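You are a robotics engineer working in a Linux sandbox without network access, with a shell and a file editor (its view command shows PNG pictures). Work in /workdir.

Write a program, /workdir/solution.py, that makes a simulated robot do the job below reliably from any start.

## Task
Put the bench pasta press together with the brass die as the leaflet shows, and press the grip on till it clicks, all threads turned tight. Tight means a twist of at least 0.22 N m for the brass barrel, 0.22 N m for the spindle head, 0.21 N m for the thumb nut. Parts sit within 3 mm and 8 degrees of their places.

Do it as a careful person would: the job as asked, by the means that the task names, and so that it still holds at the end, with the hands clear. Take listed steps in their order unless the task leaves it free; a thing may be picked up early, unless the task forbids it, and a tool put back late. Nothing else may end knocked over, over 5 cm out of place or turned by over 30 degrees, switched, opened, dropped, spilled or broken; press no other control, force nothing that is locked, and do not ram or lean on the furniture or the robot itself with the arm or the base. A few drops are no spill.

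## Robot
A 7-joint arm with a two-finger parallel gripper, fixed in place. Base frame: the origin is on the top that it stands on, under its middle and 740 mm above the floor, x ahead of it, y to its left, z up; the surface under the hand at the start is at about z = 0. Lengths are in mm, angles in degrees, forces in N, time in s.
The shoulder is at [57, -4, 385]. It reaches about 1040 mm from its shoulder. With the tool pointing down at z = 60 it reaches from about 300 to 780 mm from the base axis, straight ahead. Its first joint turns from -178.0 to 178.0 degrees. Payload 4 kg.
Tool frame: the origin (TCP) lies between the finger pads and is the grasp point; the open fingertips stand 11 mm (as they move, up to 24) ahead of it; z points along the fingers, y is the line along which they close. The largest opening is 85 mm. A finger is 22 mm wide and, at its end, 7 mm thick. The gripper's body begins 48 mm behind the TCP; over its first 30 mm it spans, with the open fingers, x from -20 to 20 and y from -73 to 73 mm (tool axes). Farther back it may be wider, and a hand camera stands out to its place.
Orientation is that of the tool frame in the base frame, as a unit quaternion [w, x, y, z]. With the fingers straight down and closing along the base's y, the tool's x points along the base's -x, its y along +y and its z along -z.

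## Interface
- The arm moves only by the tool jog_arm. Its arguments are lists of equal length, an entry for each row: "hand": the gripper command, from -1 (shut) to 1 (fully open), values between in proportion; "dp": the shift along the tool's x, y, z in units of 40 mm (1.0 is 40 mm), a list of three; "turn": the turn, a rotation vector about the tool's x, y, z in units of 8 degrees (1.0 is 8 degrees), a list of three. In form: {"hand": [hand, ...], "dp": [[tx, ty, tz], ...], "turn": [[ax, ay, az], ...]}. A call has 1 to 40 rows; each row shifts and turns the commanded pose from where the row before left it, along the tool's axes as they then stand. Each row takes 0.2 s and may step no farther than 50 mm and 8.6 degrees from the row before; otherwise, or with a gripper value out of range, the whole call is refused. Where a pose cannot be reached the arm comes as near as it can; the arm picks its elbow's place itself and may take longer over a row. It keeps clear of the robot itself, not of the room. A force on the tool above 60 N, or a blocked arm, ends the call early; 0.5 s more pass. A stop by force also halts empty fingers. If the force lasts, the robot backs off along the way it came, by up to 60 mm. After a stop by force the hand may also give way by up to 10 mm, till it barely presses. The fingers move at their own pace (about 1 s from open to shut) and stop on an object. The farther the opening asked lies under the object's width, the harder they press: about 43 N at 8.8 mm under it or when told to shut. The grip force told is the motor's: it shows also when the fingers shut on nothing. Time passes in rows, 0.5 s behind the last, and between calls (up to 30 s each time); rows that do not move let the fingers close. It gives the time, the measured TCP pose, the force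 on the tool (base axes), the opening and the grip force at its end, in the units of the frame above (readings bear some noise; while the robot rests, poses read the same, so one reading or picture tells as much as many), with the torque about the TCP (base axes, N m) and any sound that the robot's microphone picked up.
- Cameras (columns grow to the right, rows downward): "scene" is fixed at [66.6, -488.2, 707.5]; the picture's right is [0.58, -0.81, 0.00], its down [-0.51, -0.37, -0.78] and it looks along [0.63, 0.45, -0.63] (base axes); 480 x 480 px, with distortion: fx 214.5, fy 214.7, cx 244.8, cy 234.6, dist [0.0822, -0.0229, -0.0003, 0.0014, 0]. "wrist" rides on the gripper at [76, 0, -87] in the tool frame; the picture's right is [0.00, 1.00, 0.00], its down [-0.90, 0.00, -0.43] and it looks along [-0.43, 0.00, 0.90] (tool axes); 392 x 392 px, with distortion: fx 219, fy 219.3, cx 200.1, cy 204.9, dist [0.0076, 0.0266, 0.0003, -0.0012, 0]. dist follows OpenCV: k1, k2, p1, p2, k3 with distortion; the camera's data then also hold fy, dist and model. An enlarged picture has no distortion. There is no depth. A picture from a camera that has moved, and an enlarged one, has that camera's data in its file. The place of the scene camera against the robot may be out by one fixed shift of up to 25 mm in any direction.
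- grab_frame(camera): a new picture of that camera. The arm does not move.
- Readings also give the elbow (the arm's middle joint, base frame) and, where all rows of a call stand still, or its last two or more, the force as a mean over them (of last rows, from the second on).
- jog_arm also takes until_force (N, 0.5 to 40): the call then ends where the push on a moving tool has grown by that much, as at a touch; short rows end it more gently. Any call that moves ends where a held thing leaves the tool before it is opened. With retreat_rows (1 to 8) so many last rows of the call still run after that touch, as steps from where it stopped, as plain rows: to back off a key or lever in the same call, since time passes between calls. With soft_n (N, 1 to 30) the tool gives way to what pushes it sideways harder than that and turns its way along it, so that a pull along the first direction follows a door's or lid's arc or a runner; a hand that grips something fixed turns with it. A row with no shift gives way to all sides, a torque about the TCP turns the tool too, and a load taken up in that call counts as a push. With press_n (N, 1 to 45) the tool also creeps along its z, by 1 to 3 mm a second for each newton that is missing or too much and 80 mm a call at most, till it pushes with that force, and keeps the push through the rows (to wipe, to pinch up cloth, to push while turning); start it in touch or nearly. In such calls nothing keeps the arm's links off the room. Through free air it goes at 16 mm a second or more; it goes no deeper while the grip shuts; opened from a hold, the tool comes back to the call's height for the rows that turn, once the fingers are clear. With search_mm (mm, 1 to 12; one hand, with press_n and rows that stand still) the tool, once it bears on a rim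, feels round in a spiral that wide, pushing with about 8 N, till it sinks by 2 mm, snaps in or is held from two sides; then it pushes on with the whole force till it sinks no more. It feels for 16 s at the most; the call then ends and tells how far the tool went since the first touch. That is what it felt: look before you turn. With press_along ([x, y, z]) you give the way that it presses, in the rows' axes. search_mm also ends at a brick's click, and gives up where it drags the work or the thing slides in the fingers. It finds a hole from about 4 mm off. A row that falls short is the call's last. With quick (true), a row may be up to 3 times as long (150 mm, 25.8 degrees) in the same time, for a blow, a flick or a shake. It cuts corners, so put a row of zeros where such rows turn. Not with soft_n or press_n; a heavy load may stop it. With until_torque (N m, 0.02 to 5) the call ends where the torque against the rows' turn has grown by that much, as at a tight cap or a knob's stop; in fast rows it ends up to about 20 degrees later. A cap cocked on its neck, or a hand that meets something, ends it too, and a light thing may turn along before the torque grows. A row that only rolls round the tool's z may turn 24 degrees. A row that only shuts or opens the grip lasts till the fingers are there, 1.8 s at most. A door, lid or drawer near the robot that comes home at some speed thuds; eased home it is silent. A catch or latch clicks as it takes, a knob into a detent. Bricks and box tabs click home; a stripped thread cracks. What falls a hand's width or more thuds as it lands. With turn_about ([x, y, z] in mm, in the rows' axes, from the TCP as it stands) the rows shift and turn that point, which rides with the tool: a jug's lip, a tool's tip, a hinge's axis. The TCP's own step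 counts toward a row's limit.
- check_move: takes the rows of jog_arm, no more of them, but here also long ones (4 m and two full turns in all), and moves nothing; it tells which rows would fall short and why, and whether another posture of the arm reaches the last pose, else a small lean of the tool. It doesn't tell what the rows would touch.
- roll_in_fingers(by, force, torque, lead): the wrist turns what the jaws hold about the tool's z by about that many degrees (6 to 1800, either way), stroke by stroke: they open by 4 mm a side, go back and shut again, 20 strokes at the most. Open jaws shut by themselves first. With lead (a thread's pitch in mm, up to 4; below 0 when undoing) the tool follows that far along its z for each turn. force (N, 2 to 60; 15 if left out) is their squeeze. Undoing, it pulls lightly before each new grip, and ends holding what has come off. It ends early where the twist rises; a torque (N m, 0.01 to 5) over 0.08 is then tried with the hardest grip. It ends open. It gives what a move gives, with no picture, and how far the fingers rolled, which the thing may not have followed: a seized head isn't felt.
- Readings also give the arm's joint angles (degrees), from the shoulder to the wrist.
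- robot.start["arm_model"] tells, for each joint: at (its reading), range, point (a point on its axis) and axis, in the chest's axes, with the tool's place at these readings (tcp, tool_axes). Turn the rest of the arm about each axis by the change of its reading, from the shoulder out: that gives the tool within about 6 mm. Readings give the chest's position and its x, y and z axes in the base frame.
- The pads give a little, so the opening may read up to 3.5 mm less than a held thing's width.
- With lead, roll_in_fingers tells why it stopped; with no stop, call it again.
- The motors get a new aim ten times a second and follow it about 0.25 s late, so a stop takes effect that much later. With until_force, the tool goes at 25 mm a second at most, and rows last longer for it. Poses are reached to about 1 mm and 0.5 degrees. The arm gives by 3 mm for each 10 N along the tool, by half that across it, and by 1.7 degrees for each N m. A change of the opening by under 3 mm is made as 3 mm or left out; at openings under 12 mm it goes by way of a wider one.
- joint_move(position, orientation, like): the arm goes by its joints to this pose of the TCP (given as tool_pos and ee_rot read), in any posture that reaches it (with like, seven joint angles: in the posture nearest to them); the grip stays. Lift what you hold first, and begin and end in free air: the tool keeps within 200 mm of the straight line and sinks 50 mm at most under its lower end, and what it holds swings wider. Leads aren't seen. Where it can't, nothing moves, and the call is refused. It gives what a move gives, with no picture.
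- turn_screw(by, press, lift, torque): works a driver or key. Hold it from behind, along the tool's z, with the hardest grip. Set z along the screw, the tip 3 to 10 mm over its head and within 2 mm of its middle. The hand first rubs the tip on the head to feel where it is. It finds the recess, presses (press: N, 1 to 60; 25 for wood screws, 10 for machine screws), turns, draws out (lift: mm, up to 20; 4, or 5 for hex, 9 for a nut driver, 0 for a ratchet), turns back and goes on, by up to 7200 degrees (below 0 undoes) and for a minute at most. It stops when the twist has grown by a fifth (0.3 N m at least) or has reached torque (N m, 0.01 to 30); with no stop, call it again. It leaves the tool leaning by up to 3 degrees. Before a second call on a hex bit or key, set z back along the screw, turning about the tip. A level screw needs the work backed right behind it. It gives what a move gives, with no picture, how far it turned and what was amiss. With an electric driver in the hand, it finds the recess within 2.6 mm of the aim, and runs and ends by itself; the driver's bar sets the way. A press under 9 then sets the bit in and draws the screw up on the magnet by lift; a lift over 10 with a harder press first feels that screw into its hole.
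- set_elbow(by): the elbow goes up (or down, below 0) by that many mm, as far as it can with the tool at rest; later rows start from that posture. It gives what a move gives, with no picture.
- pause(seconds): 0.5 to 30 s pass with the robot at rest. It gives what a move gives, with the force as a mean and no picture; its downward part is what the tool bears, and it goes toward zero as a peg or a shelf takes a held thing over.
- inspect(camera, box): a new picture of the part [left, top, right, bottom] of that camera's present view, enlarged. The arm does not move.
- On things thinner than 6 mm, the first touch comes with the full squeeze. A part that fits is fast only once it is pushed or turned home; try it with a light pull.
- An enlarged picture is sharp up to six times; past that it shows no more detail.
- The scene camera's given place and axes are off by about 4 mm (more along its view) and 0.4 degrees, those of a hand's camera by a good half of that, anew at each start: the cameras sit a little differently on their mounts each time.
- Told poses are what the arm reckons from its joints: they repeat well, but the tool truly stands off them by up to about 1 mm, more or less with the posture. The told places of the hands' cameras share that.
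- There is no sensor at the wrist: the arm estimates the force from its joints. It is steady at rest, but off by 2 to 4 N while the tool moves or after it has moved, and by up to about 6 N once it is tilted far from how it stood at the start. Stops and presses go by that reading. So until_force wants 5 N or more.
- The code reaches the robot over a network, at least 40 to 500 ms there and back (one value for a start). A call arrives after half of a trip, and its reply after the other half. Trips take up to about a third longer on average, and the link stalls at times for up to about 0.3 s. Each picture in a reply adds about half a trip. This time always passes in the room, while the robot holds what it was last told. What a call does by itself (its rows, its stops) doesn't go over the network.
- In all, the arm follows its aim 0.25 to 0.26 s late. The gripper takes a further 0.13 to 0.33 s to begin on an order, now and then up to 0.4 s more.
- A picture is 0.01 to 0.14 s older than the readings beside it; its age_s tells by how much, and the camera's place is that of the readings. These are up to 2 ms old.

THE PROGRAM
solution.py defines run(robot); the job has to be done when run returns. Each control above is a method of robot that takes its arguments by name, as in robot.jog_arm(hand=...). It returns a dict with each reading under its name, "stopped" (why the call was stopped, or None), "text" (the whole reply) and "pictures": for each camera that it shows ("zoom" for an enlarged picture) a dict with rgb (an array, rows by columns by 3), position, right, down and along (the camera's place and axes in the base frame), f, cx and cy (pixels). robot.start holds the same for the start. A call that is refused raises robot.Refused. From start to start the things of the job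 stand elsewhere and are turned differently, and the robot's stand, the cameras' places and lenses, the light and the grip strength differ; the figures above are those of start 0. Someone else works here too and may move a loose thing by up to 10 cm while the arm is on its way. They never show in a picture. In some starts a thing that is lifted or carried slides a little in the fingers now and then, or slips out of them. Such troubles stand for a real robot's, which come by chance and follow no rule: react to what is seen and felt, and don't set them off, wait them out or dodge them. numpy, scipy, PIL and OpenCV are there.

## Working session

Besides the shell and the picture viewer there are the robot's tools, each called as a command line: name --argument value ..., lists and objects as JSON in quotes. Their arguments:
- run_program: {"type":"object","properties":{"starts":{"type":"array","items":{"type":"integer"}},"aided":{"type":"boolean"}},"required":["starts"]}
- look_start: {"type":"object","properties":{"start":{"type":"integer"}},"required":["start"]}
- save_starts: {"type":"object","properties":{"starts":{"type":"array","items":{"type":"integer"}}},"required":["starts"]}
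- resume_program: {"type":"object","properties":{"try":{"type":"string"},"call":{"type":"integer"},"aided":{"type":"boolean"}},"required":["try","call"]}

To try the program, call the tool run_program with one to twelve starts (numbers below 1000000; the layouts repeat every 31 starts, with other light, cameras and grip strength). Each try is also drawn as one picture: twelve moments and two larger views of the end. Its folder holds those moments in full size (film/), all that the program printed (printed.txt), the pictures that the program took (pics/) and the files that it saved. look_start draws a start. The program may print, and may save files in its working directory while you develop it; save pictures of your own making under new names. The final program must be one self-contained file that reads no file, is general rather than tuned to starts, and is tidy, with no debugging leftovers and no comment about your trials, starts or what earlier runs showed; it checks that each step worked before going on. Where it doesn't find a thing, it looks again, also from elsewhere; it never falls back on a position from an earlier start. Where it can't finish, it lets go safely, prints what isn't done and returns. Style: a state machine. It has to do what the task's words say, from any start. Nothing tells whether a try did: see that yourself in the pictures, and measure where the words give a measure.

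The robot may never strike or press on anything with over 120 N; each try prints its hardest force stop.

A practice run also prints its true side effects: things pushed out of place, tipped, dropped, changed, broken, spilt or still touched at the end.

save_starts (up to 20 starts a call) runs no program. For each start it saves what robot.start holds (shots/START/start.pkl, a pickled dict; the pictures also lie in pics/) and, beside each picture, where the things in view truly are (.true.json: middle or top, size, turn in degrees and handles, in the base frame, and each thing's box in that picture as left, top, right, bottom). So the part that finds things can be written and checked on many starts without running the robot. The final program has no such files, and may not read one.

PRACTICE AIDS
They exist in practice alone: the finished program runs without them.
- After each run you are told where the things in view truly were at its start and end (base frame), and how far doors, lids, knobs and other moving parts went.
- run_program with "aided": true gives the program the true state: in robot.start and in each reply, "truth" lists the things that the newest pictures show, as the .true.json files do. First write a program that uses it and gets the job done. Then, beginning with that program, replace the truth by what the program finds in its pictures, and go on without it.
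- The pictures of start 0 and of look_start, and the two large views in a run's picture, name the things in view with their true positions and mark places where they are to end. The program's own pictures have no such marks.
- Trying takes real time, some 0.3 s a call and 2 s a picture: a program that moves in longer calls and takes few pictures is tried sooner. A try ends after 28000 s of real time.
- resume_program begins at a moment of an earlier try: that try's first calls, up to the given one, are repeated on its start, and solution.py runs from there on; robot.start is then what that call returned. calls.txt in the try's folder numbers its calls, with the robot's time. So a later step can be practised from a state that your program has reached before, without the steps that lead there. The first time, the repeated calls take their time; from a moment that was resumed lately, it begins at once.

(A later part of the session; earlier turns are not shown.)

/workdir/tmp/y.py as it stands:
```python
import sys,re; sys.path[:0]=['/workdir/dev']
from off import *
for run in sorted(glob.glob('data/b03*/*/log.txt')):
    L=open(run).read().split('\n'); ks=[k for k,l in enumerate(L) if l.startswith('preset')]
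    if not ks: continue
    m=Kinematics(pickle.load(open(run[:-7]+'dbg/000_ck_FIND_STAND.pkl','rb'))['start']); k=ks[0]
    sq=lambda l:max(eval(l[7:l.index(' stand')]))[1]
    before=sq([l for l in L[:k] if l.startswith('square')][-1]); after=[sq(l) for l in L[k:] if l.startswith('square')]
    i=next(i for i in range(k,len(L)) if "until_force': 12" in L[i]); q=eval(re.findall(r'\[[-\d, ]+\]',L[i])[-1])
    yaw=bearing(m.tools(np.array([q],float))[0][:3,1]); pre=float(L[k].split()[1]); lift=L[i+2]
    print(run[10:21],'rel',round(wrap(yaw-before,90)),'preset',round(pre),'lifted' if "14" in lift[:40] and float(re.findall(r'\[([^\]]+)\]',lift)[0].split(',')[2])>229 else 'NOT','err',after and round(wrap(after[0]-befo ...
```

run_program --starts '[56,57,58,59,60,61,62,66,67,76,83,84]'

```text
start 56: the program ran to its end; ended at 1172 s after 411 calls; force stops 0; side effects: none; picture: runs/034_start56/film.png
truly, at the start (base frame, mm): brass die middle [216.0, 339.0, 9.0], turned -122.0 degrees; piston middle [311.0, -105.0, 21.0], turned 141.0 degrees; crank arm middle [568.0, -133.0, 14.0], turned 45.0 degrees; brass barrel middle [362.0, -7.0, 33.0], turned 84.0 degrees; spindle head middle [440.0, -103.0, 19.0], turned -147.0 degrees; thumb nut middle [618.0, -267.0, 10.0], turned -31.0 degrees; wooden grip middle [713.0, -249.0, 13.0], turned 132.0 degrees; crank rest middle [500.0, -196.0, 6.0], turned -45.0 degrees
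truly, at the end (base frame, mm): crank arm middle [459.0, 6.0, 258.0], turned -2.0 degrees; brass barrel middle [417.0, 7.0, 138.0], turned 162.0 degrees; spindle head middle [417.0, 7.0, 220.0], turned 89.0 degrees; thumb nut middle [417.0, 7.0, 264.0], turned 6.0 degrees; wooden grip middle [505.0, 5.0, 280.0], turned 99.0 degrees; leaflet middle [558.0, 284.0, 133.0], turned -47.0 degrees
110 50 MOUNT the arm was stopped on its way: the held thing left the tool; the commanded pose is now the measured one
The press is together: its threads are tight and the grip has clicked on.

start 57: the program ran to its end; ended at 1312 s after 408 calls; force stops 0; side effects: none; picture: runs/034_start57/film.png
truly, at the start (base frame, mm): brass die middle [382.0, 140.0, 9.0], turned -9.0 degrees; piston middle [195.0, 358.0, 21.0], turned -57.0 degrees; crank arm middle [670.0, 94.0, 14.0], turned 179.0 degrees; brass barrel middle [230.0, 174.0, 33.0], turned -33.0 degrees; spindle head middle [732.0, 290.0, 19.0], turned 10.0 degrees; thumb nut middle [571.0, 271.0, 10.0], turned -22.0 degrees; wooden grip middle [486.0, 292.0, 13.0], turned -99.0 degrees; crank rest middle [542.0, 165.0, 6.0], turned 0.0 degrees
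truly, at the end (base frame, mm): crank arm middle [380.0, 263.0, 258.0], turned 17.0 degrees; brass barrel middle [340.0, 250.0, 138.0], turned 104.0 degrees; spindle head middle [340.0, 250.0, 220.0], turned 108.0 degrees; thumb nut middle [340.0, 250.0, 264.0], turned -64.0 degrees; wooden grip middle [424.0, 277.0, 280.0], turned -59.0 degrees
101 39 TAKE the brass die has been moved
The press is together: its threads are tight and the grip has clicked on.

start 58: the program ran to its end; ended at 1284 s after 389 calls; force stops 0; side effects: none; picture: runs/034_start58/film.png
truly, at the start (base frame, mm): brass die middle [97.0, 302.0, 9.0], turned -136.0 degrees; piston middle [293.0, 225.0, 21.0], turned 135.0 degrees; crank arm middle [474.0, 187.0, 26.0], turned -146.0 degrees; brass barrel middle [260.0, 345.0, 33.0], turned 117.0 degrees; spindle head middle [644.0, 339.0, 19.0], turned -14.0 degrees; thumb nut middle [492.0, 360.0, 10.0], turned -130.0 degrees; wooden grip middle [651.0, 230.0, 13.0], turned -81.0 degrees; leaflet middle [270.0, 586.0, 133.0], turned 0.0 degrees; blue die middle [120.0, 210.0, 9.0], turned 0.0 degrees
truly, at the end (base frame, mm): crank arm middle [432.0, 304.0, 258.0], turned 5.0 degrees; brass barrel middle [390.0, 300.0, 138.0], turned -45.0 degrees; spindle head middle [390.0, 300.0, 220.0], turned 96.0 degrees; thumb nut middle [390.0, 300.0, 264.0], turned -168.0 degrees; wooden grip middle [478.0, 308.0, 280.0], turned 2.0 degrees; crank rest middle [467.0, 166.0, 6.0], turned 8.0 degrees
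1148 338 TAKE the wooden grip has been moved
The press is together: its threads are tight and the grip has clicked on.

start 59: the program ran to its end; ended at 1550 s after 482 calls; force stops 0; side effects: none; picture: runs/034_start59/film.png
truly, at the start (base frame, mm): brass die middle [153.0, 304.0, 9.0], turned 19.0 degrees; piston middle [18.0, 345.0, 21.0], turned -2.0 degrees; crank arm middle [498.0, 311.0, 14.0], turned 171.0 degrees; brass barrel middle [329.0, 186.0, 33.0], turned -78.0 degrees; spindle head middle [647.0, 232.0, 19.0], turned -143.0 degrees; thumb nut middle [563.0, 251.0, 10.0], turned 7.0 degrees; wooden grip middle [438.0, 106.0, 13.0], turned 20.0 degrees; crank rest middle [492.0, 215.0, 6.0], turned 0.0 degrees; leaflet middle [302.0, 593.0, 133.0], turned 3.0 degrees; blue die middle [20.0, 210.0, 9.0], turned 0.0 degrees
truly, at the end (base frame, mm): crank arm middle [323.0, 326.0, 258.0], turned 37.0 degrees; brass barrel middle [290.0, 300.0, 138.0], turned -138.0 degrees; spindle head middle [290.0, 300.0, 220.0], turned -52.0 degrees; thumb nut middle [290.0, 300.0, 264.0], turned -5.0 degrees; wooden grip middle [360.0, 354.0, 280.0], turned -69.0 degrees; leaflet middle [302.0, 593.0, 133.0], turned 3.0 degrees
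87 29 LOCATE the brass die is no longer where it was
194 82 MOUNT the arm was stopped on its way: the held thing left the tool; the commanded pose is now the measured one
1362 400 MOUNT the arm was stopped on its way: the held thing left the tool; the commanded pose is now the measured one
The press is together: its threads are tight and the grip has clicked on.

start 60: the program ran to its end; ended at 1338 s after 523 calls; force stops 0; side effects: none; picture: runs/034_start60/film.png
truly, at the start (base frame, mm): brass die middle [705.0, -260.0, 9.0], turned 6.0 degrees; piston middle [422.0, -126.0, 21.0], turned -153.0 degrees; crank arm middle [417.0, 19.0, 21.0], turned -109.0 degrees; brass barrel middle [619.0, -368.0, 33.0], turned 100.0 degrees; spindle head middle [554.0, -290.0, 19.0], turned -104.0 degrees; thumb nut middle [630.0, -125.0, 10.0], turned -10.0 degrees; wooden grip middle [466.0, 137.0, 13.0], turned 155.0 degrees; crank rest middle [408.0, 19.0, 6.0], turned 162.0 degrees
truly, at the end (base frame, mm): crank arm middle [484.0, -182.0, 258.0], turned 116.0 degrees; brass barrel middle [502.0, -219.0, 138.0], turned 116.0 degrees; spindle head middle [502.0, -219.0, 220.0], turned 26.0 degrees; thumb nut middle [502.0, -219.0, 264.0], turned -23.0 degrees; wooden grip middle [464.0, -140.0, 280.0], turned 119.0 degrees; leaflet middle [297.0, -377.0, 133.0], turned 134.0 degrees
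147 77 TAKE the brass barrel did not come away
1203 462 MOUNT the arm was stopped on its way: the held thing left the tool; the commanded pose is now the measured one
The press is together: its threads are tight and the grip has clicked on.

start 61: the program ran to its end; ended at 1148 s after 462 calls; force stops 0; side effects: none; picture: runs/034_start61/film.png
truly, at the start (base frame, mm): brass die middle [663.0, 359.0, 9.0], turned -180.0 degrees; piston middle [733.0, 113.0, 21.0], turned -4.0 degrees; crank arm middle [368.0, 378.0, 14.0], turned 93.0 degrees; brass barrel middle [659.0, 225.0, 33.0], turned 121.0 degrees; spindle head middle [512.0, 285.0, 19.0], turned 79.0 degrees; thumb nut middle [179.0, 230.0, 10.0], turned 159.0 degrees; wooden grip middle [270.0, 437.0, 13.0], turned 166.0 degrees; crank rest middle [308.0, 285.0, 6.0], turned -180.0 degrees
truly, at the end (base frame, mm): crank arm middle [473.0, 180.0, 258.0], turned -151.0 degrees; brass barrel middle [510.0, 200.0, 138.0], turned -60.0 degrees; spindle head middle [510.0, 200.0, 220.0], turned -151.0 degrees; thumb nut middle [510.0, 200.0, 264.0], turned 150.0 degrees; wooden grip middle [433.0, 157.0, 280.0], turned 149.0 degrees; leaflet middle [525.0, -82.0, 133.0], turned -174.0 degrees
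116 59 TAKE the brass die has been moved
The press is together: its threads are tight and the grip has clicked on.

start 62: the program ran to its end; ended at 1109 s after 386 calls; force stops 0; side effects: none; picture: runs/034_start62/film.png
truly, at the start (base frame, mm): brass die middle [373.0, -124.0, 9.0], turned -12.0 degrees; piston middle [317.0, 188.0, 21.0], turned -28.0 degrees; crank arm middle [700.0, -289.0, 14.0], turned 49.0 degrees; brass barrel middle [257.0, 31.0, 33.0], turned 158.0 degrees; spindle head middle [777.0, -35.0, 19.0], turned 13.0 degrees; thumb nut middle [520.0, -112.0, 10.0], turned 83.0 degrees; wooden grip middle [663.0, -211.0, 13.0], turned 138.0 degrees; crank rest middle [500.0, -196.0, 6.0], turned -45.0 degrees
truly, at the end (base frame, mm): crank arm middle [453.0, -14.0, 258.0], turned -32.0 degrees; brass barrel middle [417.0, 7.0, 138.0], turned 120.0 degrees; spindle head middle [417.0, 7.0, 220.0], turned 149.0 degrees; thumb nut middle [417.0, 7.0, 264.0], turned 67.0 degrees; wooden grip middle [492.0, -38.0, 280.0], turned 90.0 degrees
The press is together: its threads are tight and the grip has clicked on.

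start 66: the program ran to its end; ended at 1138 s after 396 calls; force stops 0; side effects: none; picture: runs/034_start66/film.png
truly, at the start (base frame, mm): brass die middle [471.0, -283.0, 9.0], turned -79.0 degrees; piston middle [319.0, 273.0, 21.0], turned 58.0 degrees; crank arm middle [574.0, 52.0, 14.0], turned 140.0 degrees; brass barrel middle [253.0, 171.0, 33.0], turned 142.0 degrees; spindle head middle [633.0, -144.0, 19.0], turned -44.0 degrees; thumb nut middle [375.0, -47.0, 10.0], turned 77.0 degrees; wooden grip middle [684.0, -227.0, 13.0], turned -139.0 degrees; leaflet middle [669.0, 191.0, 133.0], turned -42.0 degrees; crank rest middle [571.0, -266.0, 6.0], turned -45.0 degrees; blue die middle [233.0, 64.0, 9.0], turned -45.0 degrees
truly, at the end (base frame, mm): crank arm middle [509.0, -100.0, 258.0], turned -61.0 degrees; brass barrel middle [488.0, -64.0, 138.0], turned -104.0 degrees; spindle head middle [488.0, -64.0, 220.0], turned 30.0 degrees; thumb nut middle [488.0, -64.0, 264.0], turned 68.0 degrees; wooden grip middle [531.0, -140.0, 280.0], turned -124.0 degrees; crank rest middle [571.0, -266.0, 6.0], turned -45.0 degrees
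The press is together: its threads are tight and the grip has clicked on.

start 67: the program ran to its end; ended at 1180 s after 387 calls; force stops 0; side effects: none; picture: runs/034_start67/film.png
truly, at the start (base frame, mm): brass die middle [167.0, 306.0, 9.0], turned -32.0 degrees; piston middle [339.0, 240.0, 21.0], turned 122.0 degrees; crank arm middle [602.0, 118.0, 14.0], turned 36.0 degrees; brass barrel middle [79.0, 508.0, 33.0], turned -111.0 degrees; spindle head middle [789.0, 307.0, 19.0], turned -1.0 degrees; thumb nut middle [457.0, 260.0, 10.0], turned 121.0 degrees; wooden grip middle [533.0, 338.0, 13.0], turned 85.0 degrees; blue die middle [120.0, 210.0, 9.0], turned 0.0 degrees
truly, at the end (base frame, mm): crank arm middle [426.0, 279.0, 258.0], turned -30.0 degrees; brass barrel middle [390.0, 300.0, 138.0], turned -44.0 degrees; spindle head middle [390.0, 300.0, 220.0], turned 60.0 degrees; thumb nut middle [390.0, 300.0, 264.0], turned 111.0 degrees; wooden grip middle [466.0, 256.0, 280.0], turned 120.0 degrees; crank rest middle [592.0, 215.0, 6.0], turned 0.0 degrees
665 229 TAKE the crank arm has been moved
The press is together: its threads are tight and the grip has clicked on.

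start 76: the program ran to its end; ended at 970 s after 408 calls; force stops 0; side effects: none; picture: runs/034_start76/film.png
truly, at the start (base frame, mm): brass die middle [93.0, 331.0, 9.0], turned -113.0 degrees; piston middle [-109.0, 458.0, 21.0], turned -127.0 degrees; crank arm middle [243.0, 435.0, 14.0], turned 47.0 degrees; brass barrel middle [-43.0, 366.0, 33.0], turned 167.0 degrees; spindle head middle [115.0, 490.0, 19.0], turned 86.0 degrees; thumb nut middle [336.0, 610.0, 10.0], turned 26.0 degrees; wooden grip middle [409.0, 719.0, 13.0], turned -171.0 degrees
truly, at the end (base frame, mm): crank arm middle [243.0, 435.0, 14.0], turned 47.0 degrees; brass barrel middle [63.0, 488.0, 138.0], turned 1.0 degrees; spindle head middle [-258.0, 371.0, 19.0], turned -165.0 degrees; thumb nut middle [336.0, 610.0, 10.0], turned 26.0 degrees; wooden grip middle [409.0, 719.0, 13.0], turned -171.0 degrees; blue die middle [-64.0, 233.0, 9.0], turned 45.0 degrees; leaflet middle [-103.0, 723.0, 133.0], turned 44.0 degrees
640 219 PARK the arm was stopped on its way: the held thing left the tool; the commanded pose is now the measured one
760 274 TAKE there is no free way to the spindle head
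778 283 TAKE there is no free way to the spindle head
797 292 TAKE there is no free way to the spindle head
815 301 TAKE there is no free way to the spindle head
834 310 TAKE there is no free way to the spindle head
853 319 TAKE there is no free way to the spindle head
872 328 TAKE there is no free way to the spindle head
891 337 TAKE there is no free way to the spindle head
909 346 TAKE there is no free way to the spindle head
928 355 TAKE there is no free way to the spindle head
947 364 TAKE there is no free way to the spindle head
968 373 TAKE there is no free way to the spindle head
Not done: spindle head, crank arm, thumb nut, wooden grip; there is no free way to the spindle head.

start 83: the program ran to its end; ended at 1165 s after 423 calls; force stops 0; side effects: none; picture: runs/034_start83/film.png
truly, at the start (base frame, mm): brass die middle [393.0, -65.0, 9.0], turned 158.0 degrees; piston middle [430.0, 101.0, 21.0], turned 45.0 degrees; crank arm middle [685.0, -413.0, 14.0], turned -149.0 degrees; brass barrel middle [224.0, -146.0, 33.0], turned -143.0 degrees; spindle head middle [565.0, -107.0, 19.0], turned 58.0 degrees; thumb nut middle [663.0, -312.0, 10.0], turned 43.0 degrees; wooden grip middle [459.0, -309.0, 13.0], turned 91.0 degrees; crank rest middle [571.0, -267.0, 6.0], turned -45.0 degrees; leaflet middle [551.0, 205.0, 133.0], turned -40.0 degrees
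truly, at the end (base frame, mm): crank arm middle [528.0, -75.0, 258.0], turned -16.0 degrees; brass barrel middle [488.0, -64.0, 138.0], turned 105.0 degrees; spindle head middle [488.0, -64.0, 220.0], turned -106.0 degrees; thumb nut middle [488.0, -64.0, 264.0], turned 16.0 degrees; wooden grip middle [572.0, -88.0, 280.0], turned 91.0 degrees
The press is together: its threads are tight and the grip has clicked on.

start 84: the program ran to its end; ended at 1684 s after 544 calls; force stops 0; side effects: none; picture: runs/034_start84/film.png
truly, at the start (base frame, mm): brass die middle [548.0, 106.0, 9.0], turned -90.0 degrees; piston middle [-13.0, 477.0, 21.0], turned 144.0 degrees; crank arm middle [554.0, 396.0, 14.0], turned 46.0 degrees; brass barrel middle [387.0, 157.0, 33.0], turned 2.0 degrees; spindle head middle [344.0, 270.0, 19.0], turned -77.0 degrees; thumb nut middle [434.0, 258.0, 10.0], turned 22.0 degrees; wooden grip middle [501.0, 233.0, 13.0], turned -68.0 degrees; leaflet middle [310.0, 590.0, 133.0], turned -3.0 degrees; crank rest middle [592.0, 215.0, 6.0], turned 0.0 degrees; blue die middle [120.0, 210.0, 9.0], turned 0.0 degrees
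truly, at the end (base frame, mm): crank arm middle [423.0, 275.0, 258.0], turned -38.0 degrees; brass barrel middle [390.0, 300.0, 138.0], turned 136.0 degrees; spindle head middle [390.0, 300.0, 220.0], turned 143.0 degrees; thumb nut middle [390.0, 300.0, 264.0], turned 76.0 degrees; wooden grip middle [460.0, 246.0, 280.0], turned -87.0 degrees; crank rest middle [593.0, 215.0, 6.0], turned 0.0 degrees
503 160 MOUNT the arm was stopped on its way: the held thing left the tool; the commanded pose is now the measured one
589 198 TAKE the spindle head did not come away
1006 337 MOUNT the arm was stopped on its way: the held thing left the tool; the commanded pose is now the measured one
1137 394 MOUNT the thumb nut did not go on
1167 403 MOUNT the thumb nut did not go on
The press is together: its threads are tight and the grip has clicked on.
```

```bash
cd /workdir; mkdir -p data/b034; for d in runs/034_*; do mkdir -p data/b034/$(basename $d); cp -r $d/dbg $d/log.txt $d/printed.txt data/b034/$(basename $d)/ 2>&1; done; cp -r src data/b034/src; sed -i "s#data/b03\*/\*/log.txt#data/b034/034*/log.txt#" tmp/y.py; python tmp/y.py 2>&1 | cut -c1-150; for s in 56 57 58 59 60 61 62 66 67 83 84; do f=data/b034/034_start$s/log.txt; n=$(grep -n '^preset' $f | head -1| cut -d: -f1); sed -n "$n,+90p" $f | awk '/=====/{exit} {print}' | grep -o "fingers rolled': '[0-9.]*" | cut -d"'" -f3 | awk '{s+=$1} END{printf "%d ", s}'; done
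```

```text
034_start56 rel 31 preset 60 NOT err 30 diff 0.0 -0.11 40.0
034_start57 rel 29 preset -3 NOT err 3 diff 0.0 0.06 60.8
034_start58 rel 30 preset 9 NOT err -9 diff 0.0 0.1 40.1
034_start59 rel 29 preset 66 NOT err 24 diff 0.0 0.05 40.0
034_start60 rel 0 preset 35 NOT err -33 diff 2.0 -0.08 40.0
034_start61 rel 0 preset 75 NOT err 14 diff -1.0 -0.01 39.9
034_start62 rel 30 preset 1 NOT err -2 diff -1.0 -0.05 60.4
034_start66 rel 1 preset 31 NOT err -31 diff 0.0 -0.06 40.0
034_start67 rel 30 preset 45 NOT err 44 diff -1.0 0.19 40.0
034_start83 rel 0 preset 77 NOT err 13 diff 0.0 0.02 40.1
034_start84 rel 30 preset 51 NOT err 37 diff -2.0 0.07 40.0
1128 1192 1233 1132 1228 1165 1214 1224 1192 1103 1111 
```

```bash
cd /workdir; wc -l src/*; ls data data/b034
```

```text
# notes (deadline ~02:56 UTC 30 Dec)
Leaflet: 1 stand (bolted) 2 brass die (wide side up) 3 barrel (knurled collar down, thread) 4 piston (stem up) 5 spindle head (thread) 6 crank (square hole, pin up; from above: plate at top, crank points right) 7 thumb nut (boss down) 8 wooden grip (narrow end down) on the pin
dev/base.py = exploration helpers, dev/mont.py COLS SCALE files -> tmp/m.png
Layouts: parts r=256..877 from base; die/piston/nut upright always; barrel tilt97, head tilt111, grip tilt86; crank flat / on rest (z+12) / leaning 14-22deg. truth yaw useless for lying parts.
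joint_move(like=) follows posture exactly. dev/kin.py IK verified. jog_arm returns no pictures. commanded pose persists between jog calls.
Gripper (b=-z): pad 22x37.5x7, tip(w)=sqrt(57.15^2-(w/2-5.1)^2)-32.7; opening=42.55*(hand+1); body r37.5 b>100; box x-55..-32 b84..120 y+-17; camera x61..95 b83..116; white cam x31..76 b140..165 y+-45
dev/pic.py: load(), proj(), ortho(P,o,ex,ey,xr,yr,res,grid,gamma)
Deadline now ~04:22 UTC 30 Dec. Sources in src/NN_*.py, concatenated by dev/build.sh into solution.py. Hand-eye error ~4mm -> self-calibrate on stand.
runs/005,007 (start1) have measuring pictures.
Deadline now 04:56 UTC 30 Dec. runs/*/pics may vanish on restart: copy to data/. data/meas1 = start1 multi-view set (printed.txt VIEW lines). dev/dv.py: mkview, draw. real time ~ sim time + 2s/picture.
joint_move sometimes refuses ("found no way") -> need fallback.
[ctx7] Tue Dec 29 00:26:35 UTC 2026 applying TODO (router, planner, park)
dev/dry.py all 0|1 / drop SEED REPS / <partword> SEED REPS = offline kinematic dry run of the state machine
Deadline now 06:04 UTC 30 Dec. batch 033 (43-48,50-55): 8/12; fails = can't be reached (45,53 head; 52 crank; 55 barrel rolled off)
batch 034 (56-62,66,67,76,83,84): 11/12 (76: no free way to head near robot base); crank yaw preset (CCW no lift) unreliable
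    90 src/00_head.py
   196 src/10_shapes.py
    38 src/20_kit.py
   146 src/30_fit.py
   280 src/35_find.py
    89 src/40_kin.py
   162 src/45_space.py
   192 src/50_arm.py
    13 src/55_debug.py
   280 src/60_plan.py
   111 src/65_bench.py
   633 src/70_job.py
  2230 total
data:
b032
b033
b034
ck
hand
leaflets.pkl
meas1
r028
sq
survey
worlds.pkl

data/b034:
034_start56
034_start57
034_start58
034_start59
034_start60
034_start61
034_start62
034_start66
034_start67
034_start76
034_start83
034_start84
src
```

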